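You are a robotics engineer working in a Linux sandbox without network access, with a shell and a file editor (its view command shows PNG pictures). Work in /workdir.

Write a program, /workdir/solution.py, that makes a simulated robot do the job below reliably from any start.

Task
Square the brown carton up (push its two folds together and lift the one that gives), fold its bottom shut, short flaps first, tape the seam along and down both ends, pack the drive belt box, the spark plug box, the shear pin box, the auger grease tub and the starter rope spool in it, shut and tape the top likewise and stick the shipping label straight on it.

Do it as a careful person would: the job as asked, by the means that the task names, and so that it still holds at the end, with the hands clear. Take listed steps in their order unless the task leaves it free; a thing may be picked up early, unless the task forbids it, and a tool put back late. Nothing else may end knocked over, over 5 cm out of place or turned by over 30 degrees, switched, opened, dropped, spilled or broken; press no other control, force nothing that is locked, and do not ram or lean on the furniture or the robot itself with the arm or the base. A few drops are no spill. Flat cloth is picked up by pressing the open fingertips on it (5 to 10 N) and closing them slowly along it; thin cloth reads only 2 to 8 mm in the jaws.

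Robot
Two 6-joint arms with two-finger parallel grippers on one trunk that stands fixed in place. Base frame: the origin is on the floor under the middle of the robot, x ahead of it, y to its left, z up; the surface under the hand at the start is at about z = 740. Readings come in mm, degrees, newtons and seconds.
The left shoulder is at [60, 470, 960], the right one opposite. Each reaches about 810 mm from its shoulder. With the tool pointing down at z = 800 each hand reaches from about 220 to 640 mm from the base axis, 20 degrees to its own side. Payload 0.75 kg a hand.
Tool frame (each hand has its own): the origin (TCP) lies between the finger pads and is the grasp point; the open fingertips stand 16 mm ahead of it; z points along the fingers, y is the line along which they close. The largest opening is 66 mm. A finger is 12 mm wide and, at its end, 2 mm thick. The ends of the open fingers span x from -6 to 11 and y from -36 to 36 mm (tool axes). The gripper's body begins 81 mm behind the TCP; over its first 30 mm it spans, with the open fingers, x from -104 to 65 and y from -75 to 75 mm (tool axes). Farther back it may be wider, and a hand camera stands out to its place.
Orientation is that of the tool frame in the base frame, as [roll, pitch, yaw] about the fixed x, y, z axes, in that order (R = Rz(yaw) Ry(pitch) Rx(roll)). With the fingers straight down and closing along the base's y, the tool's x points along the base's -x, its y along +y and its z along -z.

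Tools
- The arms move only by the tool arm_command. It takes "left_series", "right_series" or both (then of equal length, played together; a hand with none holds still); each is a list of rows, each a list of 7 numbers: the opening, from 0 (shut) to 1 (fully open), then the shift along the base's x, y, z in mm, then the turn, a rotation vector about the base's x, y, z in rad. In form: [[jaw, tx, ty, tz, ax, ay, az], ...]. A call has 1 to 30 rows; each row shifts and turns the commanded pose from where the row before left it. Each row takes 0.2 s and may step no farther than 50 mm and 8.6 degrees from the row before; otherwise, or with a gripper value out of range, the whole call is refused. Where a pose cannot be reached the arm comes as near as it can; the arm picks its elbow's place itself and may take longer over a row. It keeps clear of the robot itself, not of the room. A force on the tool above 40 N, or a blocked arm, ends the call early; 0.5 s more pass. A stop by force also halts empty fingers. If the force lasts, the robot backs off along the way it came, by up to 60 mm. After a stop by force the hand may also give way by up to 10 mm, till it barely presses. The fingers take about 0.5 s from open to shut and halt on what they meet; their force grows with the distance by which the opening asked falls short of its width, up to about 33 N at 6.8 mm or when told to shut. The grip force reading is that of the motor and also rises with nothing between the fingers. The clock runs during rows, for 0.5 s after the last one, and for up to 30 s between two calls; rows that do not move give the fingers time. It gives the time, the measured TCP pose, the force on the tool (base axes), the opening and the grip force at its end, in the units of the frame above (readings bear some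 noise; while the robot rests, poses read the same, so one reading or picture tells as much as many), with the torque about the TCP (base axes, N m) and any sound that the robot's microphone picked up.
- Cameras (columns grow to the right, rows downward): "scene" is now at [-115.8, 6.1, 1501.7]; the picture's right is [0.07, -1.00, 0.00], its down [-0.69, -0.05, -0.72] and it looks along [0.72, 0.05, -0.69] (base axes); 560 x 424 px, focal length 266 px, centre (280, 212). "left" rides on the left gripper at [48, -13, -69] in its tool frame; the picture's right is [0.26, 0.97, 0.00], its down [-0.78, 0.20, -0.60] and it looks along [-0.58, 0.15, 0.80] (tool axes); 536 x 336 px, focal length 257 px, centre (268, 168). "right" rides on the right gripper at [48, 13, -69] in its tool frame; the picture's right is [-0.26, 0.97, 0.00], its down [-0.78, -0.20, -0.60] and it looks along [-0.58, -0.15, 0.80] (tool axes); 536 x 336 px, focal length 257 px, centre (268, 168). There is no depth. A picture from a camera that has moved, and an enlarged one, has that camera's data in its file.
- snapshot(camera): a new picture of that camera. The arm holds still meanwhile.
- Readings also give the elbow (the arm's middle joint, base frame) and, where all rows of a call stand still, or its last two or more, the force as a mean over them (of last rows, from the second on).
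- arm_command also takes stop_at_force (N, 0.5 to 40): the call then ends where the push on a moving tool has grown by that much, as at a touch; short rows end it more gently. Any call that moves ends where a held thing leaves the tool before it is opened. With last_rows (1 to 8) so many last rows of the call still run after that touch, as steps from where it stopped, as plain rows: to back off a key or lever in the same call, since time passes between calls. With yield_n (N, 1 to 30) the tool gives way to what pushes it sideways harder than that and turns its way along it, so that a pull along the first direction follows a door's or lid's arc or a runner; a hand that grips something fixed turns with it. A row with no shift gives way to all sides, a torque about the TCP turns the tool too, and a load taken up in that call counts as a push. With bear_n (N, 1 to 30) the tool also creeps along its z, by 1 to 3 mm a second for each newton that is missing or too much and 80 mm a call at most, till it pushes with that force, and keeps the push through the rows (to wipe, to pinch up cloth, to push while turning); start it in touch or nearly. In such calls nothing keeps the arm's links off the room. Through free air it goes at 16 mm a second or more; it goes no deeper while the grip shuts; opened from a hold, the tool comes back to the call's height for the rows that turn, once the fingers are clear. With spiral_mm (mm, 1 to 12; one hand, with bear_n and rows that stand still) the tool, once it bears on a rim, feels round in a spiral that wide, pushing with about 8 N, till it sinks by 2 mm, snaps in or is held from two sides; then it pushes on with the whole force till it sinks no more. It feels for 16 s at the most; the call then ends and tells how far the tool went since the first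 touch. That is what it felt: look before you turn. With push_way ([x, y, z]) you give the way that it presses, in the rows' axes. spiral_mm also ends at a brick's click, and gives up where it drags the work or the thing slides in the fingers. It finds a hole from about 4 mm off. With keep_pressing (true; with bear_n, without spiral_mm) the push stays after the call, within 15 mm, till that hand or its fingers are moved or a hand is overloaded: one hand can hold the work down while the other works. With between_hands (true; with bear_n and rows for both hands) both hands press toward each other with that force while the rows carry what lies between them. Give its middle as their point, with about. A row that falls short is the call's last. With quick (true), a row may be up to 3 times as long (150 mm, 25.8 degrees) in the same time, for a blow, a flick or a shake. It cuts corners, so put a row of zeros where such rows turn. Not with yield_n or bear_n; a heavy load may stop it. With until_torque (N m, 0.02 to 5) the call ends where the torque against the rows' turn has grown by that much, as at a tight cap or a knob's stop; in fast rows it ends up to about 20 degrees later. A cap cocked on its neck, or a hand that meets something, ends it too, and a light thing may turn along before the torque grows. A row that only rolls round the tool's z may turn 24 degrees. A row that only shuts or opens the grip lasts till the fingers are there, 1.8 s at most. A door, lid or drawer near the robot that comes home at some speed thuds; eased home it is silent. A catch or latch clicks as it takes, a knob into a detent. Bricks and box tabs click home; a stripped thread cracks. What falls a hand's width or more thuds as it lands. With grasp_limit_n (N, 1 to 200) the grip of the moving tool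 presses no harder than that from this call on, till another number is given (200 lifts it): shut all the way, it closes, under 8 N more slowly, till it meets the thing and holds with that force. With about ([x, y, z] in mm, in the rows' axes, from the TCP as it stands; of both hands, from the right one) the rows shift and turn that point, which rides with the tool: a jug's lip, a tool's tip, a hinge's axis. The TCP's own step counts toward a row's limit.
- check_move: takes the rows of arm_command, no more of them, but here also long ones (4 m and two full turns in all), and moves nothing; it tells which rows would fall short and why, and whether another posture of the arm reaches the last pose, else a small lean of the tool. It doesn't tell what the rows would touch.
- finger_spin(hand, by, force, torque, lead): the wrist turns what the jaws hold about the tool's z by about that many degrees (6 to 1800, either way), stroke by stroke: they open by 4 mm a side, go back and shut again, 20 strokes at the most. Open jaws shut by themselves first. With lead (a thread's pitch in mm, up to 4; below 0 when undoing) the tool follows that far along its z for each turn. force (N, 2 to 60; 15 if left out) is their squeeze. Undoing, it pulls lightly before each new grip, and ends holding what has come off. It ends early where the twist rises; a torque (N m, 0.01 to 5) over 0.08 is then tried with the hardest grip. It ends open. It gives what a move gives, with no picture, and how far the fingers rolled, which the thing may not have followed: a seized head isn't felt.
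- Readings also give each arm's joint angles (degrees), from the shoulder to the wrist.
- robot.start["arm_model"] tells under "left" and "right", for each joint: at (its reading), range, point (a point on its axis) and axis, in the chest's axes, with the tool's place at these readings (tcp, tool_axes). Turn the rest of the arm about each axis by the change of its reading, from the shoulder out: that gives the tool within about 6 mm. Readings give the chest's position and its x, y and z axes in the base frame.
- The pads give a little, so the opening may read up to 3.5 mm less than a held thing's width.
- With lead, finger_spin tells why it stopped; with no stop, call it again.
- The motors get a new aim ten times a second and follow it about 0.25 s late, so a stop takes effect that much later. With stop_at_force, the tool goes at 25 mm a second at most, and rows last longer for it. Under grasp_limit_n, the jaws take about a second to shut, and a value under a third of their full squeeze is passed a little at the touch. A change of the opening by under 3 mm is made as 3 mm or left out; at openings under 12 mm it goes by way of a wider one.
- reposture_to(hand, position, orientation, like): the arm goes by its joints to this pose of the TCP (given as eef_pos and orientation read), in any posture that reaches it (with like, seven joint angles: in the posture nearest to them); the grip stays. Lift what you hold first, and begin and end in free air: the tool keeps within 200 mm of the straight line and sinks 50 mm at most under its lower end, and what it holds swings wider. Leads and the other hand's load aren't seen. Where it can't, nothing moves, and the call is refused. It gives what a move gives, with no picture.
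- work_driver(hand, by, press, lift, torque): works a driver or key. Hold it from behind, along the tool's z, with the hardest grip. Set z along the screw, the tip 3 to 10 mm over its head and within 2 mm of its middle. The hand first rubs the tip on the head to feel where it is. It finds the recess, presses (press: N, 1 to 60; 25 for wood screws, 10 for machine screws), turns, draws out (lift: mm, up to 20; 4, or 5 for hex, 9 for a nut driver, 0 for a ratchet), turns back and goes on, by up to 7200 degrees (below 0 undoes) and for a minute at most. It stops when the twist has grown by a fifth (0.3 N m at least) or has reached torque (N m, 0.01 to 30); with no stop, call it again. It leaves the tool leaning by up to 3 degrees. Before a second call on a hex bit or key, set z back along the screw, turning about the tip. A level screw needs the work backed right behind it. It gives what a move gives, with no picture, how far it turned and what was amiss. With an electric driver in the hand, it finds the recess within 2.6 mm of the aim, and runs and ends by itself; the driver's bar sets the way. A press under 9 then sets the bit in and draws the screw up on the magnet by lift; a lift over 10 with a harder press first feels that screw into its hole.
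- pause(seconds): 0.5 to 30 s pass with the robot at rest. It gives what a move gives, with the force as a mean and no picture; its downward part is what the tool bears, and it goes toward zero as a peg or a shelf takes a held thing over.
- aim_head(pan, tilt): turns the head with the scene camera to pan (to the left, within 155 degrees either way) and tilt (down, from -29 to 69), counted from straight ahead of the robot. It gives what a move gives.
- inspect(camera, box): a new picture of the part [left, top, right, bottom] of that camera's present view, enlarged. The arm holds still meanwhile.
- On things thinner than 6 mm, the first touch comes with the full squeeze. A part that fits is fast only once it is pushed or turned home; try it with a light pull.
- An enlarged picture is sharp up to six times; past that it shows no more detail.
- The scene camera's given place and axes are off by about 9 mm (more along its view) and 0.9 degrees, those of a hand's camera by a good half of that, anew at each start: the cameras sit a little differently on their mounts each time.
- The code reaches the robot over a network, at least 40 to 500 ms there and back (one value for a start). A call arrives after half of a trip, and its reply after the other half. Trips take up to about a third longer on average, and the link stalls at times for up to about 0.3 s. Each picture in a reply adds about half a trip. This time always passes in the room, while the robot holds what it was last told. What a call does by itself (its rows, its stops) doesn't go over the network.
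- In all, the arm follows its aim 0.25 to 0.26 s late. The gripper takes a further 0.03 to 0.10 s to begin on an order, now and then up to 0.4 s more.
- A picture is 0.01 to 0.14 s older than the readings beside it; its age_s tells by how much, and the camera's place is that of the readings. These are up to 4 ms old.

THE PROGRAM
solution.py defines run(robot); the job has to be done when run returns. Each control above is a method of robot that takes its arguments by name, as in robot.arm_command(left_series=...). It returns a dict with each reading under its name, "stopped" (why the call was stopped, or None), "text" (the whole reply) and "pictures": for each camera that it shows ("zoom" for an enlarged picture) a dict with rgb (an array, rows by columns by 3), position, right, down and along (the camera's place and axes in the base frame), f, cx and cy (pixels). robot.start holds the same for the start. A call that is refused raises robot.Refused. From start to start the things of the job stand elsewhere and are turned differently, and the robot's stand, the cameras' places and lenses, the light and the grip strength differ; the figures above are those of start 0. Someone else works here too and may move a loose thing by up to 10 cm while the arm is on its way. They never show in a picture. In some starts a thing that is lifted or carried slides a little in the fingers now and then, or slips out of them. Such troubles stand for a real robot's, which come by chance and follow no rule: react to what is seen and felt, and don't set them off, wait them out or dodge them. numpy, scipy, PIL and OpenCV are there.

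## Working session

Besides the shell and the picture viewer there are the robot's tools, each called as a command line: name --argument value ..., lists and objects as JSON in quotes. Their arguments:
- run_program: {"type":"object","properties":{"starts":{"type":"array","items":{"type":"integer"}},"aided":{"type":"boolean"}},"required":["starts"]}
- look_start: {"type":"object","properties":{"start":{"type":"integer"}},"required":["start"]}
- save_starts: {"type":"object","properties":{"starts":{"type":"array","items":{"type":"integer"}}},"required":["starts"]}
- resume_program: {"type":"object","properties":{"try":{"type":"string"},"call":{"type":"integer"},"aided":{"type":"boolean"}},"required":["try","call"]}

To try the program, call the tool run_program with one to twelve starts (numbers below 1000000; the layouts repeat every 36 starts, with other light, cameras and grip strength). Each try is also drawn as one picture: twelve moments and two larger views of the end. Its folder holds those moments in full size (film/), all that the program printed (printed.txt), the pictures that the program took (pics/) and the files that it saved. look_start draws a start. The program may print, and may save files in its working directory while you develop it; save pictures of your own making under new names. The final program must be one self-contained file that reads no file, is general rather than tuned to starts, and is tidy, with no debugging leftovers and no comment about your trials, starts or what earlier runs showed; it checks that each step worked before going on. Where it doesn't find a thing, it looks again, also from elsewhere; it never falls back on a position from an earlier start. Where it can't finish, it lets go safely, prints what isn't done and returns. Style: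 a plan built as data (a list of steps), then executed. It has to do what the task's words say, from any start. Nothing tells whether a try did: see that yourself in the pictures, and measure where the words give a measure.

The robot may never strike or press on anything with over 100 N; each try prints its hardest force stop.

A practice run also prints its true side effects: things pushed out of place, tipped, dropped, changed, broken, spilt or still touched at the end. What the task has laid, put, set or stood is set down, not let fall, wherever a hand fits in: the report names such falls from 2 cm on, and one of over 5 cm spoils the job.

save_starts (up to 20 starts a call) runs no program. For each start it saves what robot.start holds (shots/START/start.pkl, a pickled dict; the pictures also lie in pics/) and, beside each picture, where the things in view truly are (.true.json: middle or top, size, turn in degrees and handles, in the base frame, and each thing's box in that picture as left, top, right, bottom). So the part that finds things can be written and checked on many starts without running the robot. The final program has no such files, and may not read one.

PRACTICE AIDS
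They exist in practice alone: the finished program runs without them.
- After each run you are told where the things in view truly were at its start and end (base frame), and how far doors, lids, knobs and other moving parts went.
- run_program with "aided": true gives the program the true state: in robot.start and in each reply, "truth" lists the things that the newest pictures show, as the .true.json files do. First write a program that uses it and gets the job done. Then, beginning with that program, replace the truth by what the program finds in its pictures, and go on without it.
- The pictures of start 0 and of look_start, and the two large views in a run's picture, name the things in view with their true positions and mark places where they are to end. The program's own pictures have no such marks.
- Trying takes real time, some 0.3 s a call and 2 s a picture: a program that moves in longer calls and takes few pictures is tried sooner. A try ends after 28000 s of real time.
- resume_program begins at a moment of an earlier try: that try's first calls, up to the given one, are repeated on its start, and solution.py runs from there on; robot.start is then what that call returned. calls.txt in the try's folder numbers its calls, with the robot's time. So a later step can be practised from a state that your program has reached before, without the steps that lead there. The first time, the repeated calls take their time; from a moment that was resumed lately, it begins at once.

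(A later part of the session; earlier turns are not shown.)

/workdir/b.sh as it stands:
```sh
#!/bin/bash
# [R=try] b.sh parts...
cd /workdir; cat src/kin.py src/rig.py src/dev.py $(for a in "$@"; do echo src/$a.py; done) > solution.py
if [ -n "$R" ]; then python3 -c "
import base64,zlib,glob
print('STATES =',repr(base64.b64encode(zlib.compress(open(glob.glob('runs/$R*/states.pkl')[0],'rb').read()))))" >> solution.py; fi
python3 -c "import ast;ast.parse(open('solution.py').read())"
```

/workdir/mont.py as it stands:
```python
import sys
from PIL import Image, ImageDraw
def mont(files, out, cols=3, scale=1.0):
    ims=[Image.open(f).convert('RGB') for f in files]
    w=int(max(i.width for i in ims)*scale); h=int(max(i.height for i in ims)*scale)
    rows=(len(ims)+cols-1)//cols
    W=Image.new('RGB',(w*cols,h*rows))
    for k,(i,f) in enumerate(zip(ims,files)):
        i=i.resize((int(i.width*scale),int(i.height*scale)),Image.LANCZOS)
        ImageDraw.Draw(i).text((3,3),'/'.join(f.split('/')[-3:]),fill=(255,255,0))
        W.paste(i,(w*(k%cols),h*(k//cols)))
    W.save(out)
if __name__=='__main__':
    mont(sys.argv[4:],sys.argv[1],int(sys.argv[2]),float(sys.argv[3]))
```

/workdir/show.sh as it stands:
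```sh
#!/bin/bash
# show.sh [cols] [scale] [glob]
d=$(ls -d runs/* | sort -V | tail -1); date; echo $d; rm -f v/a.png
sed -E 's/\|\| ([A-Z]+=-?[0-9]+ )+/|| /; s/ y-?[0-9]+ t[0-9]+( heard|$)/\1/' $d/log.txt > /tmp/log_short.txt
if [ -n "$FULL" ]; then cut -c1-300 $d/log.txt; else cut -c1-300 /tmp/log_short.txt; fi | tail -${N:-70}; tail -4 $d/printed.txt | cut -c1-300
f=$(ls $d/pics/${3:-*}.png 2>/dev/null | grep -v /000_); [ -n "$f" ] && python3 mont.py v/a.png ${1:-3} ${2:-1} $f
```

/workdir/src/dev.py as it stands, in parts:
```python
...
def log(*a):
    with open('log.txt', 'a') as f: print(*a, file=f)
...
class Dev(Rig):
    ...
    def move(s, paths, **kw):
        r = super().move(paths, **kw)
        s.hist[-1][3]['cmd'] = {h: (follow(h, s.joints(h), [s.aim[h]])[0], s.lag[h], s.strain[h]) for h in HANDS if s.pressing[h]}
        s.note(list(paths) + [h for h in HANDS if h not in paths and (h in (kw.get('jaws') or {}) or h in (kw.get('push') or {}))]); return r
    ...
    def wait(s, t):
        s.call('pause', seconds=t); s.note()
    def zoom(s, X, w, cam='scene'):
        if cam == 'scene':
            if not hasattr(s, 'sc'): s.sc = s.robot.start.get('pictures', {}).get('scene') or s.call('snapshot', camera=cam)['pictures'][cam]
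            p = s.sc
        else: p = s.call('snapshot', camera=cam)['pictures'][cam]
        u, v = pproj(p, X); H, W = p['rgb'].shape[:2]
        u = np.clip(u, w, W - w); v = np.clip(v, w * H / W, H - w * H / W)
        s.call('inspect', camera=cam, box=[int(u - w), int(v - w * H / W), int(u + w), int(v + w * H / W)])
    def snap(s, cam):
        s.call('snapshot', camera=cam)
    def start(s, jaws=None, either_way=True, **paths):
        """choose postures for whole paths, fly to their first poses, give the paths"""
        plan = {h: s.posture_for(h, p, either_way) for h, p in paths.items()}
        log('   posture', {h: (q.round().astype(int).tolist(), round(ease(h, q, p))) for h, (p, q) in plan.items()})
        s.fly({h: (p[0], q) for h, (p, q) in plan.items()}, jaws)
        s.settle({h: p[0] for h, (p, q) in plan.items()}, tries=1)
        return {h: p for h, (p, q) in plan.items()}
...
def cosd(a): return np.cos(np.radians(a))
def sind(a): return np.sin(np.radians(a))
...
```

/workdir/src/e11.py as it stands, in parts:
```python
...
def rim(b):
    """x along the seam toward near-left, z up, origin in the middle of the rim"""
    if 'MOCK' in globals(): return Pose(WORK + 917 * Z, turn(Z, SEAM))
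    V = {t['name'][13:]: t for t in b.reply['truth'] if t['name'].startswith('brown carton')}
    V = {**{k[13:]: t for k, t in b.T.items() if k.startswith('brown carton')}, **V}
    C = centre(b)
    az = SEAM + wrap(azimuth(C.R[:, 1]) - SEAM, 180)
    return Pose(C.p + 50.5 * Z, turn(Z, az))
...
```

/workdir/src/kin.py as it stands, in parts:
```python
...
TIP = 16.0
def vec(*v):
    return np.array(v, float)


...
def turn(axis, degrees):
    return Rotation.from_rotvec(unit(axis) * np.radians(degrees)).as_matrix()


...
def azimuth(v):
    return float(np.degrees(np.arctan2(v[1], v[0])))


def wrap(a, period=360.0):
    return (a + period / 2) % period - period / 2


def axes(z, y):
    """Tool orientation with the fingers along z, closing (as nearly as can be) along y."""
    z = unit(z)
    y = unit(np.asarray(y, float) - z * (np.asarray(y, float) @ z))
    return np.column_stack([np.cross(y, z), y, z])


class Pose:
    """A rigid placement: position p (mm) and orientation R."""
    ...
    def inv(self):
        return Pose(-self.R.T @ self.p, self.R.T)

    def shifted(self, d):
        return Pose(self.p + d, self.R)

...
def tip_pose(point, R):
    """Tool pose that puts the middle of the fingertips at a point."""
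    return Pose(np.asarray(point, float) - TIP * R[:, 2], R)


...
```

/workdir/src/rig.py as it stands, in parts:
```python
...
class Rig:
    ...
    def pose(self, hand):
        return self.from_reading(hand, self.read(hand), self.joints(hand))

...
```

```bash
cd /workdir; for e in e17 e18 e20 e23 e24 e25; do echo "#### $e"; cat src/$e.py; done; cat mock.py
```

```text
#### e17
DROOP = 52; GRIP_A = -55
HELD = Pose([GRIP_A - 146.6, 33.5, -9.4], axes(X * sind(DROOP) - Z * cosd(DROOP), -Y))
def gun_lying(g):
    R = turn(Z, g['yaw']); return Pose(vec(*g['centre']) + R @ vec(141.5, -50.5, 0), R)
def use(W, x, z, phi, y=0):
    """tool pose for the roller centre at (x, y, z) in the rim frame; phi < 0 leans the handle ahead"""
    return W @ Pose([x, y, z], np.column_stack([-Z, -X, Y]) @ turn(Z, -phi)) @ HELD
def inhand(b):
    if 'MOCK' in globals(): return
    g = b.T['red tape gun']; P = b.pose('right').inv()
    log('   gun in tool: centre', P @ vec(*g['centre']), 'handle', P @ vec(*g['handles'][0]), 'tilt', g['tilt'])
def roller(b, W):
    if 'MOCK' in globals(): return ''
    g = b.T['red tape gun']; c, h = vec(*g['centre']), vec(*g['handles'][0]); P = b.pose('right')
    G = P @ HELD.inv()
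    return f"   roller read {W.inv() @ G.p} centre err {W.R.T @ (c - G @ vec(-141.5, 50.5, 0))} handle err {W.R.T @ (h - G @ vec(-234.5, 33.1, 0))} q {b.joints('right').round()}"
def take_gun(b):
    b.tag = 'gun look'
    if 'red tape gun' not in b.T and 'MOCK' not in globals():
        b.start(right=[Pose([330, -440, 980], axes(-Z, Y))], either_way=False); b.snap('right')
    G = gun_lying(b.T.get('red tape gun', dict(centre=[374, -416, 769], yaw=10)))
    P = G @ tip_pose(vec(GRIP_A - 141.5, 33.5, 753 - 769), axes(-Z, -Y))
    q5 = postures('right', P)[0][5]
    off = max(0, abs(q5) - 167) * np.sign(q5)
    P = P.turned(Z, off, P.p); log('q5', q5, off, postures('right', P)[0])
    b.tag = 'gun above'
    b.start(jaws={'right': 50}, either_way=False, right=[P.shifted(70 * Z), P])
    b.move({'right': P}, step=15); b.settle({'right': P}, within=1.5, tries=1)
    b.tag = 'grip'; b.move({}, jaws={'right': 0}, rest=4)
    b.load["right"] = 4.5; b.snap("right")
    arc = [P.shifted(P.R[:, 0] * 190 * (1 - cosd(t)) + Z * 190 * sind(t)) for t in (10, 20, 30, 40)]
    b.tag = 'gun lift'; b.move({'right': arc + [arc[-1].shifted(160 * Z)]}, step=20); inhand(b); b.snap('right')
def tape_a(b, W):
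    L = 113.2 + 12
    b.tag = 'gun over'
    b.start(either_way=False, right=[use(W, -L - 50, 50, 0), use(W, -L, -60, 0), use(W, 0, 14, -10)]); inhand(b)
    b.move({'right': use(W, -L - 20, -60, 0)}, step=15); b.settle({'right': use(W, -L - 20, -60, 0)}); log(roller(b, W))
    m = W.R[:, 0]
    b.tag = 'touch'; b.move({'right': use(W, -L, -60, 0)}, step=5, push={'right': 6 * m}, rest=2); log(roller(b, W))
    b.zoom(W @ vec(-L, 0, 0), 70)
    b.tag = 'up'; b.move({'right': use(W, -L, 0, 0)}, step=6, push={'right': 6 * m}); log(roller(b, W))
    b.tag = 'corner'; b.move({'right': use(W, -L + 4, 15, 0)}, step=4, push={'right': 4 * m}); log(roller(b, W))
    b.tag = 'corner2'; b.move({'right': use(W, -105, 14, 0)}, step=4, push={'right': 2 * m}); log(roller(b, W))
    b.tag = 'along'; b.move({'right': use(W, -20, 13.6, -5)}, step=8, push={'right': -8 * Z + 2 * m}); log(roller(b, W))
    b.zoom(W @ vec(-60, 0, 0), 70); b.snap('left')
def run(robot):
    b = Dev(robot); b.wait(0.5)
    if 'MOCK' in globals(): press(b)
    W = rim(b); log('rim', W.p, azimuth(W.R[:, 0]))
    take_gun(b); tape_a(b, W)
#### e18
def true_gun(b):
    g = b.T['red tape gun']; c, h = vec(*g['centre']), vec(*g['handles'][0]); s0 = -b.pose('right').R[:, 1]
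    d = unit(c - h); w = unit(np.cross(d, s0)); t = np.cross(w, d)
    R = np.column_stack([d, t, w]) @ turn(Z, -np.degrees(np.arctan2(17.4, 93)))
    return Pose(c + R @ vec(141.5, -50.5, 0), R)
def refit(b):
    global HELD
    if 'MOCK' not in globals(): HELD = true_gun(b).inv() @ b.pose('right')
def where(b, W):
    if 'MOCK' in globals(): return
    G = W.inv() @ true_gun(b); H = true_gun(b).inv() @ b.pose('right')
    log('    roller', G.p, 'phi %.0f' % np.degrees(np.arcsin(G.R[0, 0])), 'tilt %.0f' % np.degrees(np.arcsin(G.R[1, 0])), 'droop %.0f' % np.degrees(np.arcsin(H.R[0, 2])), H.p, b.joints('right').round())
def tape(b, W):
    L = 113.2 + 12; m = W.R[:, 0]
    refit(b); b.tag = 'beside'
    b.move({'right': use(W, -L - 20, -60, 0)}, step=15); refit(b); b.settle({'right': use(W, -L - 20, -60, 0)}); where(b, W)
    b.tag = 'touch'; b.move({'right': use(W, -L, -60, 0)}, step=5, push={'right': 6 * m}, rest=2); where(b, W)
    b.tag = 'up'; b.move({'right': use(W, -L, 0, 0)}, step=6, push={'right': 6 * m}); where(b, W)
    b.tag = 'corner'; b.move({'right': use(W, -L + 4, 15, 0)}, step=4, push={'right': 4 * m}); where(b, W)
    b.tag = 'corner2'; b.move({'right': use(W, -105, 14, 0)}, step=4, push={'right': 2 * m}); where(b, W)
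    for x in (-80, -50, -15):
        b.tag = f'along {x}'; b.move({'right': use(W, x, 13.6, -5)}, step=8, push={'right': -8 * Z + 2 * m}); where(b, W)
        b.snap('left')
    b.tag = 'left away'
    b.move({'left': [b.pose('left').shifted(10 * Z), b.pose('left').shifted(40 * Z + 40 * m)]}, step=8)
    R = axes(W.R[:, 1] * sind(50) - Z * cosd(50), m)
    b.move({'left': b.pose('left').shifted(-120 * W.R[:, 1])}, jaws={'left': 0})
    P = b.start(left=[tip_pose(W @ vec(-20, -110, 50), R), tip_pose(W @ vec(-20, -55, 20), R), tip_pose(W @ vec(-20, -55, 4), R)])['left']
    b.tag = 'left hold'; b.move({'left': P[1:]}, step=12, push={'left': -15 * Z}, rest=2)
    b.zoom(W.p, 80); b.snap('left')
    for x, phi in ((20, -12), (50, -20), (80, -32), (108, -42)):
        b.tag = f'along {x}'; b.move({'right': use(W, x, 13.6, phi)}, step=8, push={'right': -8 * Z + 2 * m}); where(b, W)
    b.tag = 'edge'; b.move({'right': [use(W, 120, 12, -45), use(W, L + 2, 2, -45)]}, step=4, push={'right': -1 * Z}); where(b, W)
    b.tag = 'down'; b.move({'right': [use(W, L, -15, -48), use(W, L, -60, -48)]}, step=6, push={'right': -5 * m - 2 * Z}); where(b, W)
    b.zoom(W @ vec(L, 0, 0), 70)
    for phi in (-35, -25, -15):
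        b.tag = f'cut {phi}'; b.move({'right': use(W, L, -60, phi)}, step=6, turn_step=3, push={'right': -5 * m - 2 * Z}); where(b, W)
    b.zoom(W @ vec(L, 0, 0), 70)
    b.tag = 'off'; b.move({'right': use(W, L + 30, -65, -15)}, step=6); where(b, W)
    b.zoom(W @ vec(L, 0, 0), 70)
    b.move({'right': use(W, L + 40, 30, -15)}, step=10); where(b, W)
    b.zoom(W @ vec(L, 0, 0), 70)
    b.move({'left': b.pose('left').shifted(60 * Z)})
    b.start(left=[Pose(W @ vec(-170, -80, 60), axes(-Z + 0.8 * W.R[:, 1], m))]); b.snap('left')
def run(robot):
    b = Dev(robot); b.wait(0.5)
    if 'MOCK' in globals():
        press(b); b.start(either_way=False, right=[use(rim(b), -175, 50, 0), use(rim(b), -125, -60, 0), use(rim(b), 0, 14, -10)])
    W = rim(b); log('rim', W.p, azimuth(W.R[:, 0]))
    tape(b, W)
#### e20
def run(robot):
    b = Dev(robot); b.wait(0.5)
    if 'MOCK' in globals():
        press(b); b.start(either_way=False, right=[use(rim(b), -175, 50, 0), use(rim(b), -125, -60, 0), use(rim(b), 0, 14, -10)])
    W = rim(b); m = W.R[:, 0]; L = 125.2
    b.move({}, push={'left': -20 * Z}, rest=1)
    refit(b); b.tag = 'beside'
    b.move({'right': use(W, -L - 15, -30, 57)}, step=15); refit(b); b.settle({'right': use(W, -L - 15, -30, 57)}); where(b, W)
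    b.tag = 'touch'; b.move({'right': use(W, -L, -30, 57)}, step=5, push={'right': 11 * m}, rest=2); where(b, W)
    b.tag = 'up'; b.move({'right': use(W, -L, 8, 57)}, step=4, push={'right': 11 * m}); where(b, W)
    b.tag = 'corner'; b.move({'right': [use(W, -L + 3, 16, 50), use(W, -108, 18, 36)]}, step=4, push={'right': 1 * m}); where(b, W)
    for x, phi in ((-100, 32), (-60, 22), (-30, 15)):
        b.tag = f'along {x}'; b.move({'right': use(W, x, 13.6, phi)}, step=6, push={'right': -9 * Z + 2 * m}); where(b, W)
    b.snap('left')
    b.tag = 'left away'
    b.move({'left': [b.pose('left').shifted(10 * Z), b.pose('left').shifted(40 * Z + 40 * m)]}, step=8)
    R = axes(W.R[:, 1] * sind(50) - Z * cosd(50), m)
    b.move({'left': b.pose('left').shifted(-120 * W.R[:, 1])}, jaws={'left': 0})
    P = b.start(left=[tip_pose(W @ vec(-20, -110, 50), R), tip_pose(W @ vec(-20, -55, 20), R), tip_pose(W @ vec(-20, -55, 4), R)])['left']
    b.tag = 'left hold'; b.move({'left': P[1:]}, step=12, push={'left': -15 * Z}, rest=2)
    for x, phi in ((20, -5), (60, -20), (105, -34)):
        b.tag = f'along {x}'; b.move({'right': use(W, x, 13.6, phi)}, step=6, push={'right': -9 * Z + 2 * m}); where(b, W)
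    b.tag = 'edge'; b.move({'right': [use(W, 120, 13, -38), use(W, L + 4, 2, -40)]}, step=4, push={'right': -1 * Z}); where(b, W)
    b.move({'left': b.pose('left').shifted(25 * Z)})
    b.tag = 'nudge'; b.move({'right': [use(W, L + 4, -12, -42), use(W, L - 70, -12, -44)]}, step=6); W = rim(b); m = W.R[:, 0]; where(b, W)
    b.move({'left': b.pose('left').shifted(-25 * Z - 15 * m)}, step=8, push={'left': -22 * Z}, rest=1)
    for z in (-12, -28, -42):
        b.tag = f'down {z}'; b.move({'right': use(W, L, z, -58)}, step=4, push={'right': -13 * m}, rest=1); where(b, W)
    b.tag = 'off'; b.move({'right': use(W, L + 25, -45, -50)}, step=6); where(b, W)
    for x, z, phi in ((L + 30, -40, -25), (L + 30, 0, -15), (L + 30, 50, -10), (L - 10, 100, -10)):
        b.tag = f'away {x} {z}'; b.move({'right': use(W, x, z, phi)}, step=10); where(b, W)
    b.move({'right': use(W, L - 100, 100, -10, y=150)}, step=20)
    b.zoom(W @ vec(L, 0, -20), 46)
#### e23
def hold(b, W, x=0):
    m = W.R[:, 0]; d = unit((W.p - SHOULDER['left']) * [1, 1, 0]); R = axes(d * sind(55) - Z * cosd(55), np.cross(Z, d))
    b.tag = 'hold above'
    P = b.start(jaws={'left': 0}, left=[tip_pose(W @ vec(x, -55, 50) - 50 * d, R), tip_pose(W @ vec(x, -55, 20), R), tip_pose(W @ vec(x, -55, 4), R)])['left']
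    b.tag = 'left hold'; b.move({'left': P[1:]}, step=12); b.move({}, push={'left': -20 * Z}, rest=3)
def run(robot):
    global WORK, SEAM
    WORK, SEAM = vec(390, -131, 0), 141
    b = Dev(robot); b.wait(0.5); L = 125.2
    b.load['right'] = 4.5
    if 'MOCK' in globals():
        b.start(either_way=False, right=[use(rim(b), -20, 110, -10, y=150)])
    W = rim(b); log('rim', W.p, azimuth(W.R[:, 0])); refit(b); where(b, W); m = W.R[:, 0]
    hold(b, W, -30)
    b.tag = 'over'; b.move({'right': [use(W, 60, 90, -20, y=60), use(W, L + 20, 50, -40), use(W, L + 20, -5, -58)]}); refit(b); b.settle({'right': use(W, L + 15, -8, -58)}); where(b, W)
    b.zoom(W @ vec(L, 0, -20), 90)
    for z, F in ((-2, 13), (-2, 20), (-20, 20), (-38, 20)):
        b.tag = f'down {z}'; b.move({'right': use(W, L, z, -58)}, step=4, push={'right': -F * m}, rest=2); where(b, W)
    b.snap('left')
    b.tag = 'off'; b.move({'right': use(W, L + 25, -45, -50)}, step=6); where(b, W)
    for x, z, phi in ((L + 30, 0, -30), (L + 30, 50, -20), (L - 10, 100, -10)):
        b.tag = f'away {x} {z}'; b.move({'right': use(W, x, z, phi)}, step=10); where(b, W)
    b.move({'right': use(W, L - 100, 100, -10, y=150)}, step=20)
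    b.move({'left': b.pose('left').shifted(60 * Z + 80 * Y)})
    b.zoom(W @ vec(L, 0, -20), 46)
#### e24
def gun_back(b):
    G = gun_lying(dict(centre=[374, -416, 769], yaw=10))
    P = G @ tip_pose(vec(GRIP_A - 141.5, 33.5, 753 - 769), axes(-Z, -Y))
    q5 = postures('right', P)[0][5]
    P = P.turned(Z, max(0, abs(q5) - 167) * np.sign(q5), P.p)
    arc = [P.shifted(P.R[:, 0] * 190 * (1 - cosd(t)) + Z * 190 * sind(t)) for t in (50, 40, 30, 20, 10, 0)]
    b.tag = 'gun home'
    b.start(either_way=False, right=[arc[0].shifted(120 * Z)] + arc)
    b.tag = 'gun down'; b.move({'right': arc[:4]}, step=15)
    b.load['right'] = 2
    b.move({'right': arc[4:]}, step=10)
    b.load['right'] = 0
    b.tag = 'gun free'; b.move({}, jaws={'right': 50}, rest=3)
    b.move({'right': P.shifted(130 * Z)})
def flip(b, W, goal):
    C = Pose(W @ vec(0, 0, -50.5 - 20), W.R); y = W.R[:, 1]
    E = Pose([*goal.p[:2], 817], goal.R @ turn(Y, 180))
    best = None
    for way in (1, -1):
        keys = [(C, 22), (C.shifted(30 * Z), 22), (C.shifted(100 * Z), 0)]
        for t in np.linspace(0, 1, 7)[1:]:
            K = Pose(C.p + t * (goal.p - C.p) * [1, 1, 0] + 100 * Z, W.toward(goal, t).R @ turn(Y, way * 180 * t)); keys.append((K, 0))
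        keys += [(E.shifted(70 * Z), -22), (E, -22)]
        def hand(h, K, tilt, gap=0):
            s = 1 if h == 'right' else -1
            if h == 'right' and tilt < 0: tilt = -42
            return K @ tip_pose(vec(0, s * (78.2 + gap), 0), axes(-s * Y * cosd(tilt) - Z * sind(tilt), X))
        try:
            plan = {h: b.posture_for(h, [hand(h, C.shifted(50 * Z), 22, 45), hand(h, C, 22, 20)] + [hand(h, *k) for k in keys] + [hand(h, E, -22, 25), hand(h, E.shifted(140 * Z), -40, 50)]) for h in HANDS}
        except Stuck as e:
            log(way, e); continue
        score = min(ease(h, q, p) for h, (p, q) in plan.items()); log(way, score, {h: q.round() for h, (p, q) in plan.items()})
        if best is None or score > best[0]: best = score, plan, keys
    _, plan, keys = best
    P = {h: plan[h][0] for h in HANDS}
    b.tag = 'flip above'; b.fly({h: (p[0], q) for h, (p, q) in plan.items()}, {'left': 66, 'right': 66})
    b.tag = 'flip beside'; b.move({h: P[h][1] for h in HANDS}, step=20); b.settle({h: P[h][1] for h in HANDS})
    b.move({h: P[h][2] for h in HANDS}, step=8)
    squeeze = lambda K: {'left': 9 * K.R[:, 1], 'right': -9 * K.R[:, 1]}
    b.tag = 'squeeze'; b.move({}, push=squeeze(C), rest=3)
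    for i, (K, _) in enumerate(keys[1:], 3):
        b.tag = f'flip {i}'
        if b.move({h: P[h][i] for h in HANDS}, step=14, push=squeeze(K)): break
        if i in (4, 7, 12): b.zoom(K.p, 110)
    b.tag = 'let go'; b.move({h: P[h][-2] for h in HANDS}, step=8)
    b.move({h: P[h][-1] for h in HANDS})
    b.zoom(E.p, 110)
def corner_pose(W, c, depth, gap=0, lean=60):
    out = W.R @ unit([*c, 0])
    p = W @ vec(113.2 * c[0], 78.2 * c[1], -depth) + out * (gap - 33)
    return tip_pose(p, axes(-out * sind(lean) - Z * cosd(lean), np.cross(Z, out)))
def shove(b, h, c, W, goal, depth=70):
    steps = [W.toward(goal, t) for t in np.linspace(0, 1, 9)]
    b.tag = 'corner above'
    P = b.start(jaws={h: 66}, **{h: [corner_pose(W, c, depth - 60, 60, 45), corner_pose(W, c, depth, 30, 45)] + [corner_pose(s, c, depth, 0, 45) for s in steps] + [corner_pose(goal, c, depth, 40, 45), corner_pose(goal, c, depth - 90, 70, 45)]})[h]
    b.tag = 'corner'; b.move({h: P[1]}, step=20); b.settle({h: P[1]})
    b.tag = 'shove'; b.move({h: P[2:-2]}, step=10)
    b.tag = 'corner off'; b.move({h: P[-2:]}, step=20)
def run(robot):
    global WORK, SEAM
    WORK, SEAM = vec(390, -131, 0), 141
    b = Dev(robot); b.wait(0.5)
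    b.load['right'] = 4.5
    if 'MOCK' in globals():
        b.start(either_way=False, right=[use(rim(b), -20, 110, -10, y=150)])
    W = rim(b); log('rim', W.p, azimuth(W.R[:, 0]))
    gun_back(b)
    b.move({'left': b.pose('left').shifted(200 * Y - 80 * X)})
    shove(b, 'right', (-1, 1), W, Pose([360, -10, W.p[2]], turn(Z, 156)), 55)
    WORK, SEAM = vec(360, -10, 0), 156
    W = rim(b); log('rim', W.p, azimuth(W.R[:, 0]))
    flip(b, W, Pose([348, 100, 0], turn(Z, 135)))
#### e25
SIDE = -1
def flip(b, W, goal, depth=82):
    diag = -np.degrees(np.arctan2(78.2, 113.2))
    C = Pose(W @ vec(0, 0, -depth), W.R @ turn(Z, diag))
    E = Pose([*goal.p[:2], 744 + depth], goal.R); lift = 740 + 200
    top = Pose([*E.p[:2], lift], E.R)
    keys = [(C, 0, 40), (C.shifted(40 * Z), 0, 40), (top, 0, 30), (top, 0, 0)] + [(top, r, 0) for r in range(30, 181, 30)] + [(E.shifted(40 * Z), 180, -28), (E, 180, -28)]
    def hand(h, way, K, roll, tilt, gap=0):
        s = 1 if h == 'left' else -1
        out = s * X
        if h == 'left': tilt = min(tilt, 22)
        return K @ Pose(0 * Z, turn(X, way * roll)) @ tip_pose(s * vec(137.6 + gap - 31, -11.7 * SIDE, 0), axes(-out * cosd(tilt) - Z * sind(tilt), np.cross(out, Z)))
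    best = None
    for way in (1, -1):
        path = lambda h: [hand(h, way, C.shifted(70 * Z), 0, 40, 60), hand(h, way, C, 0, 40, 25)] + [hand(h, way, *k) for k in keys] + [hand(h, way, E.shifted(15 * Z), 180, -28, 40), hand(h, way, E.shifted(120 * Z), 180, -28, 70)]
        try: plan = {h: b.posture_for(h, path(h), False) for h in HANDS}
        except Stuck as e:
            log(way, e); continue
        score = [ease(h, q, p) for h, (p, q) in plan.items()]; log(way, score, {h: q.round() for h, (p, q) in plan.items()}, [plan[h][0][0].R[2, 0] for h in HANDS])
        if best is None or min(score) > best[0]: best = min(score), plan
    _, plan = best
    P = {h: plan[h][0] for h in HANDS}
    b.tag = 'flip above'; b.fly({h: (p[0], q) for h, (p, q) in plan.items()}, {'left': 66, 'right': 66})
    b.tag = 'flip beside'; b.move({h: P[h][1] for h in HANDS}, step=20); b.settle({h: P[h][1] for h in HANDS})
    b.move({h: P[h][2] for h in HANDS}, step=8)
    inward = lambda K: {'left': -K.R[:, 0], 'right': K.R[:, 0]}
    squeeze = lambda K: {h: 12 * v for h, v in inward(K).items()}
    b.tag = 'squeeze'; deep = 0
    for _ in range(3):
        b.move({h: P[h][2].shifted(deep * inward(C)[h]) for h in HANDS}, push=squeeze(C), rest=3)
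        was, deep = deep, np.mean([(b.pose(h).p - P[h][2].p) @ inward(C)[h] for h in HANDS]); log('deep', deep)
        if deep - was < 1.5: break
    for i, (K, _, _) in enumerate(keys[1:], 3):
        b.tag = f'flip {i}'
        if 'short' in b.reply['text']: return
        if b.move({h: P[h][i].shifted(deep * inward(K)[h]) for h in HANDS}, step=14, push=squeeze(K)): return
        log('   slack', [round(float((b.pose(h).p - b.goal(h).p) @ inward(K)[h]), 1) for h in HANDS])
        if i in (5, 8, 11, 13): b.zoom(K.p, 120)
    b.tag = 'let go'; b.move({h: P[h][-2] for h in HANDS}, step=8)
    b.move({h: P[h][-1] for h in HANDS})
def run(robot):
    global WORK, SEAM
    WORK, SEAM = vec(390, -131, 0), 141
    b = Dev(robot); b.wait(0.5)
    W = rim(b); log('rim', W.p, azimuth(W.R[:, 0]))
    flip(b, W, Pose([395, 70, 0], turn(Z, 92)))
"""kinematic dry run: python3 mock.py START ; prints slack / clearances for each tag"""
import sys,pickle,os,runpy,traceback
import numpy as np
from scipy.spatial import cKDTree
from scipy.spatial.transform import Rotation
from lay import layout
exec(open('/workdir/src/kin.py').read())
def box(x,y,z,d=10):
    g=[np.linspace(a,b,max(2,int((b-a)/d)+1)) for a,b in (x,y,z)]
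    return np.stack(np.meshgrid(*g),-1).reshape(-1,3)
def cyl(r,z0,z1): return np.array([[r*np.cos(a),r*np.sin(a),z] for a in np.arange(0,6.28,.4) for z in np.arange(z0,z1,12)])
BODY=np.r_[box((-28,28),(-75,75),(-111,-81)),box((-104,-28),(-22,22),(-111,-83)),box((36,65),(-22,22),(-105,-62)),cyl(36,-235,-111)]
def cloud(h,q,w):
    P,e,wr=forward(h,q)
    f=[[sx*(6+.42*min(d,60)),sy*(w/2+t*(2+.445*min(d,70))),16-d] for d in range(15,97,10) for sx in(-1,1) for sy in(-1,1) for t in (0,1)]
    a=unit(wr-e); R=axes(a,Z+.01)
    return np.r_[P@np.array(f),P@BODY,Pose(e,R)@cyl(28,0,290)]
class Robot:
    class Refused(Exception): pass
    def __init__(s,k):
        s.start=pickle.load(open(f'/workdir/shots/{k}/start.pkl','rb')); s.T=list(layout(k).values()); s.start['truth']=s.T
        s.q={h:np.delete(s.start[h+'_joint angles'],2) for h in HANDS}; s.w={h:66 for h in HANDS}; s.t=0; s.stat={}; s.dev=None
        s.start.update(s.reply(),pictures=s.start['pictures'])
    def reply(s,**k):
        r=dict(clock=s.t,text='',stopped=None,truth=s.T,pictures={})
        for h in HANDS:
            P=forward(h,s.q[h])[0]
            r.update({h+'_eef_pos':list(P.p),h+'_orientation':list(Rotation.from_matrix(P.R).as_euler('xyz',degrees=True)),h+'_joint angles':list(np.insert(s.q[h],2,0)),h+'_contact_force':[0,0,0],h+'_moment':[0,0,0],h+'_width':s.w[h],h+'_finger_force':0})
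        r.update(k); return r
    def check(s,hs):
        f=sys._getframe()
        while f and not hasattr(f.f_locals.get('s',None),'tag'): f=f.f_back
        tag=f.f_locals['s'].tag if f else '?'
        C={h:cloud(h,s.q[h],s.w[h]) for h in HANDS}; st=s.stat.setdefault(tag,{})
        def low(k,v): st[k]=min(st.get(k,1e9),v)
        low('mutual',cKDTree(C['left']).query(C['right'])[0].min())
        for h in hs:
            c=C[h]; low(h[0]+'.slack',slack(s.q[h])); low(h[0]+'.q4',abs(s.q[h][4])); low(h[0]+'.table',c[32:,2].min()-740+30*0)
            low(h[0]+'.stand',np.hypot(np.maximum(c[:,0]-193,0),np.maximum(c[:,2]-833,0)).min())
    def arm_command(s,**k):
        hs=[h for h in HANDS if h+'_series' in k]; n=len(k[hs[0]+'_series']); assert 0<n<=30
        for i in range(n):
            for h in hs:
                r=k[h+'_series'][i]; P=forward(h,s.q[h])[0]; assert np.linalg.norm(r[1:4])<=50 and np.linalg.norm(r[4:])<=.1501
                q=follow(h,s.q[h],[Pose(P.p+r[1:4],from_rotvec(r[4:])@P.R)]); s.w[h]=66*r[0]
                if q is not None: s.q[h]=q[0]
            s.check(hs); s.t+=.2
        s.t+=.8; return s.reply()
    def reposture_to(s,hand,position,orientation,like):
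        s.q[hand]=follow(hand,np.delete(like,2),[Pose(position,Rotation.from_euler('xyz',orientation,degrees=True).as_matrix())])[0]; s.t+=3; return s.reply()
    def pause(s,seconds): s.t+=seconds; return s.reply()
    def snapshot(s,camera): return s.reply(pictures={camera:s.start['pictures'][camera]})
    def inspect(s,camera,box): return s.reply(pictures={'zoom':s.start['pictures'][camera]})
    def aim_head(s,**k): return s.reply()
if __name__=='__main__':
    r=Robot(int(sys.argv[1])); os.makedirs('/tmp/mock',exist_ok=True); os.chdir('/tmp/mock'); open('log.txt','w').close()
    g=runpy.run_path('/workdir/solution.py'); g['run'].__globals__['COMPLIANCE'][:]=0; g['run'].__globals__['FRICTION'][:]=0; g['run'].__globals__['MOCK']=True
    try: g['run'](r)
    except Exception: print(''.join(traceback.format_exc().splitlines(True)[-12:]))
    lim={'mutual':40,'slack':15,'q4':22,'table':15,'stand':25}
    for t,st in r.stat.items():
        bad={k:round(v) for k,v in st.items() if v<lim[k.split('.')[-1]]}
        if bad: print(t,bad)
    print('time',round(r.t),'tags',len(r.stat))
```

```bash
cd /workdir; tail -2 runs/072_start22/calls.txt; cat > src/e27.py <<'E'
def run(robot):
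    global WORK, SEAM
    WORK, SEAM = vec(362, -5, 0), 156
    b = Dev(robot); b.wait(0.5)
    if 'MOCK' in globals(): b.start(right=[tip_pose(vec(455, -275, 895), axes(X * cosd(20) - Z * sind(20), Z))])
    W = rim(b); log('rim', W.p, azimuth(W.R[:, 0]))
    L = W @ Pose([0, 33, 3], turn(Z, 180))
    way = np.sign(b.pose('right').R[2, 1])
    def at(a, tilt=20, up=0):
        return L @ tip_pose(vec(57 - 99 * cosd(a), 0, 99 * sind(a) + up), axes(X * cosd(tilt) - Z * sind(tilt), way * Z))
    lab = lambda: log('   label', (lambda t: (L.inv() @ vec(*t['centre']), wrap(t['yaw'] + 90 - azimuth(L.R[:, 0])), t['tilt'], t['foot_top_z']))(b.T['shipping label']), 'tip', L.inv() @ b.pose('right') @ vec(0, 0, TIP))
    b.tag = 'left away'; b.move({'left': b.pose('left').shifted(120 * Y)})
    b.tag = 'up'; b.move({'right': b.pose('right').shifted(120 * Z)})
    b.tag = 'over'; b.start(either_way=False, right=[at(36, up=30), at(36), at(3)]); lab(); b.snap('right')
    for a in (36, 25, 14, 4):
        b.tag = f'lay {a}'; b.move({'right': at(a)}, step=6); lab()
    b.zoom(W.p, 60); b.snap('right')
    b.tag = 'open'; b.move({'right': at(4, up=5)}, jaws={'right': 12}, rest=4); lab(); b.snap('right')
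    b.tag = 'out'; b.move({'right': at(4, up=5).shifted(-30 * L.R[:, 0])}, step=5); lab(); b.snap('right')
    b.move({'right': at(4, up=40).shifted(-60 * L.R[:, 0])}, step=10); lab()
    b.zoom(W.p, 60); b.snap('right')
E
R=072 ./b.sh e11 e27; python3 mock.py 22; grep posture /tmp/mock/log.txt
```

```text
218 357.2 s inspect
219 357.4 s snapshot
time 24 tags 10
   posture {'right': ([45, 15, 137, -122, 52, 65], 41)}
   posture {'right': ([81, 41, 62, -67, 99, 17], 22)}
```

resume_program --try "072_start22" --call 219 --aided true

```text
start 22: the program ran to its end; ended at 378 s after 20 calls; force stops 0; side effects: none; picture: runs/073_start22/film.png
truly, at the start (base frame, mm): drive belt box middle [562.0, 139.0, 753.0], turned -174.0 degrees; brown carton inside top [325.0, 70.0, 818.0], turned -90.0 degrees; spark plug box middle [374.0, 417.0, 752.0], turned 113.0 degrees; shear pin box middle [587.0, 270.0, 754.0], turned -155.0 degrees; auger grease tub middle [540.0, 34.0, 758.0], turned -16.0 degrees; starter rope spool middle [289.0, 379.0, 755.0], turned -103.0 degrees; shipping label middle [515.0, -275.0, 815.0], turned -90.0 degrees; brown carton back bottom flap middle [281.0, -80.0, 751.0], turned to 0.0 degrees (shut 90.0, open 0.0); brown carton back wall middle [370.0, -80.0, 751.0], turned to 178.0 degrees (shut 90.0, open 0.0); brown carton front bottom flap middle [281.0, 70.0, 742.0], turned to 0.0 degrees (shut 90.0, open 0.0); brown carton left bottom flap middle [285.0, 105.0, 748.0], turned to 0.0 degrees (shut 90.0, open 0.0); brown carton back top flap middle [459.0, -80.0, 751.0], turned to 0.0 degrees (shut 90.0, open 0.0); brown carton left wall middle [370.0, 105.0, 748.0], turned to 2.0 degrees (shut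 90.0, open 0.0); brown carton front top flap middle [459.0, 70.0, 742.0], turned to 0.0 degrees (shut 90.0, open 0.0); brown carton left top flap middle [455.0, 105.0, 748.0], turned to 0.0 degrees (shut 90.0, open 0.0); label feeder middle [541.0, -275.0, 777.0], turned -90.0 degrees
truly, at the end (base frame, mm): brown carton middle [386.0, 67.0, 866.0], turned 156.0 degrees; drive belt box middle [562.0, 139.0, 753.0], turned -174.0 degrees; brown carton inside top [354.0, -3.0, 911.0], turned 156.0 degrees; spark plug box middle [374.0, 417.0, 752.0], turned 113.0 degrees; shear pin box middle [587.0, 270.0, 754.0], turned -155.0 degrees; starter rope spool middle [289.0, 379.0, 755.0], turned -103.0 degrees; shipping label middle [339.0, -31.0, 920.0], turned -114.0 degrees; brown carton right bottom flap middle [286.0, 28.0, 913.0], turned to 89.9 degrees (shut 90.0, open 0.0); brown carton right wall middle [251.0, 44.0, 866.0], turned to 89.4 degrees (shut 90.0, open 0.0); brown carton back bottom flap middle [337.0, -37.0, 917.0], turned to 89.5 degrees (shut 90.0, open 0.0); brown carton front bottom flap middle [370.0, 32.0, 917.0], turned to 90.2 degrees (shut 90.0, open 0.0); brown carton back wall middle [321.0, -72.0, 866.0], turned to 90.6 degrees (shut 90.0, open 0.0); brown carton left bottom flap middle [420.0, -33.0, 913.0], turned to 89.9 degrees (shut 90.0, open 0.0); brown carton back top flap middle [321.0, -72.0, 778.0], turned to -0.4 degrees (shut 90.0, open 0.0); brown carton left wall middle [455.0, -49.0, 866.0], turned to 89.4 degrees (shut 90.0, open 0.0)
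truly, parts that move: brown carton back bottom flap turns from 90 (shut) to 0 (open) degrees: 0 at the start, 0 to 89.6 on the way, 89.5 at the end; brown carton back wall turns from 90 (shut) to 0 (open) degrees: 178 at the start, 90.6 to 178 on the way, 90.6 at the end; brown carton front bottom flap turns from 90 (shut) to 0 (open) degrees: 0 at the start, 0 to 90.2 on the way, 90.2 at the end; brown carton left bottom flap turns from 90 (shut) to 0 (open) degrees: 0 at the start, 0 to 89.9 on the way, 89.9 at the end; brown carton back top flap turns from 90 (shut) to 0 (open) degrees: 0 at the start, -0.5 to 0.1 on the way, -0.4 at the end; brown carton left wall turns from 90 (shut) to 0 (open) degrees: 2 at the start, 2 to 89.4 on the way, 89.4 at the end; brown carton front top flap turns from 90 (shut) to 0 (open) degrees: 0 at the start, 0 to 0 on the way, 0 at the end; brown carton left top flap turns from 90 (shut) to 0 (open) degrees: 0 at the start, 0 to 0 on the way, -0 at the end
```

```bash
cd /workdir; ./show.sh 3 1
```

```text
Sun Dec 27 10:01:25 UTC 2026
runs/073_start22
state of 357.1
#0 t357 start || car 393 65 866 y156 t90 gun 370 -407 769
#1 t359 start
rim [361.7  -4.9 916.5] 156.5014343240479
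#2 t360 left away |l 357 305 1006 e 2 -3 2 F 4 0 0 w0
#3 t361 up |r 442 -274 1020 e 1 2 0 F 0 0 -2 w0
   posture {'right': ([81, 40, 63, -67, 99, 18], 23)}
#4 t364 over |r 315 -20 1008 e 1 0 -5 F 0 -7 1 w0
#5 t365 over |r 314 -18 1009 e 0 2 -4 F 0 1 -2 w0
   label (array([ 8. ,  2.6, 57.5]), 0.49856567595210777, 37, [945.0, 1009.0]) tip [-24.1   2.1  84.4]
#7 t367 lay 36 |r 313 -22 988 e -1 -2 5 F 0 2 1 w0
   label (array([ 8.7, -1.4, 36.5]), 0.49856567595210777, 36, [924.0, 987.0]) tip [-23.1  -2.1  62.7]
#8 t368 lay 25 |r 304 -18 968 e 0 -1 1 F -1 -6 0 w0
   label (array([ 3.9, -0.3, 23.5]), 0.49856567595210777, 26, [919.0, 967.0]) tip [-32.6  -1.4  42.5]
#9 t370 lay 14 |r 300 -14 949 e 1 0 0 F -1 -6 0 w0
   label (array([ 1.2,  0.7, 14.5]), -0.5014343240478922, 15, [919.0, 949.0]) tip [-38.1   0.4  24. ]
#10 t371 lay 4 |r 296 -13 934 e 0 -1 2 F 1 2 3 w0 || car 392 65 866 y156 t90 gun 370 -407 769
   label (array([-1. ,  0.9,  6.5]), -0.5014343240478922, 0, [919.0, 934.0]) tip [-41.4  -0.7   9.4]
#14 t373 open |r 298 -13 938 e 1 0 1 F 1 -4 2 w12 || car 392 66 867
   label (array([-2.3,  1.4,  6.5]), -0.5014343240478922, 1, [919.0, 932.0]) tip [-40.7   0.2  13.3]
#16 t376 out |r 271 -1 938 e 2 0 2 F 1 -8 4 w12 || car 382 69 873
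   label (array([-18.5,   0.9,   8.5]), -0.5014343240478922, 2, [925.0, 931.0]) tip [-70.1   0.3  13.6]
#18 t377 out |r 239 12 969 e -3 1 -3 F 0 -7 -1 w12 || car 386 67 866
   label (array([-10.5,   0. ,   0.5]), -0.5014343240478922, 0, [919.0, 920.0]) tip [-104.7   -0.    43.7]
```

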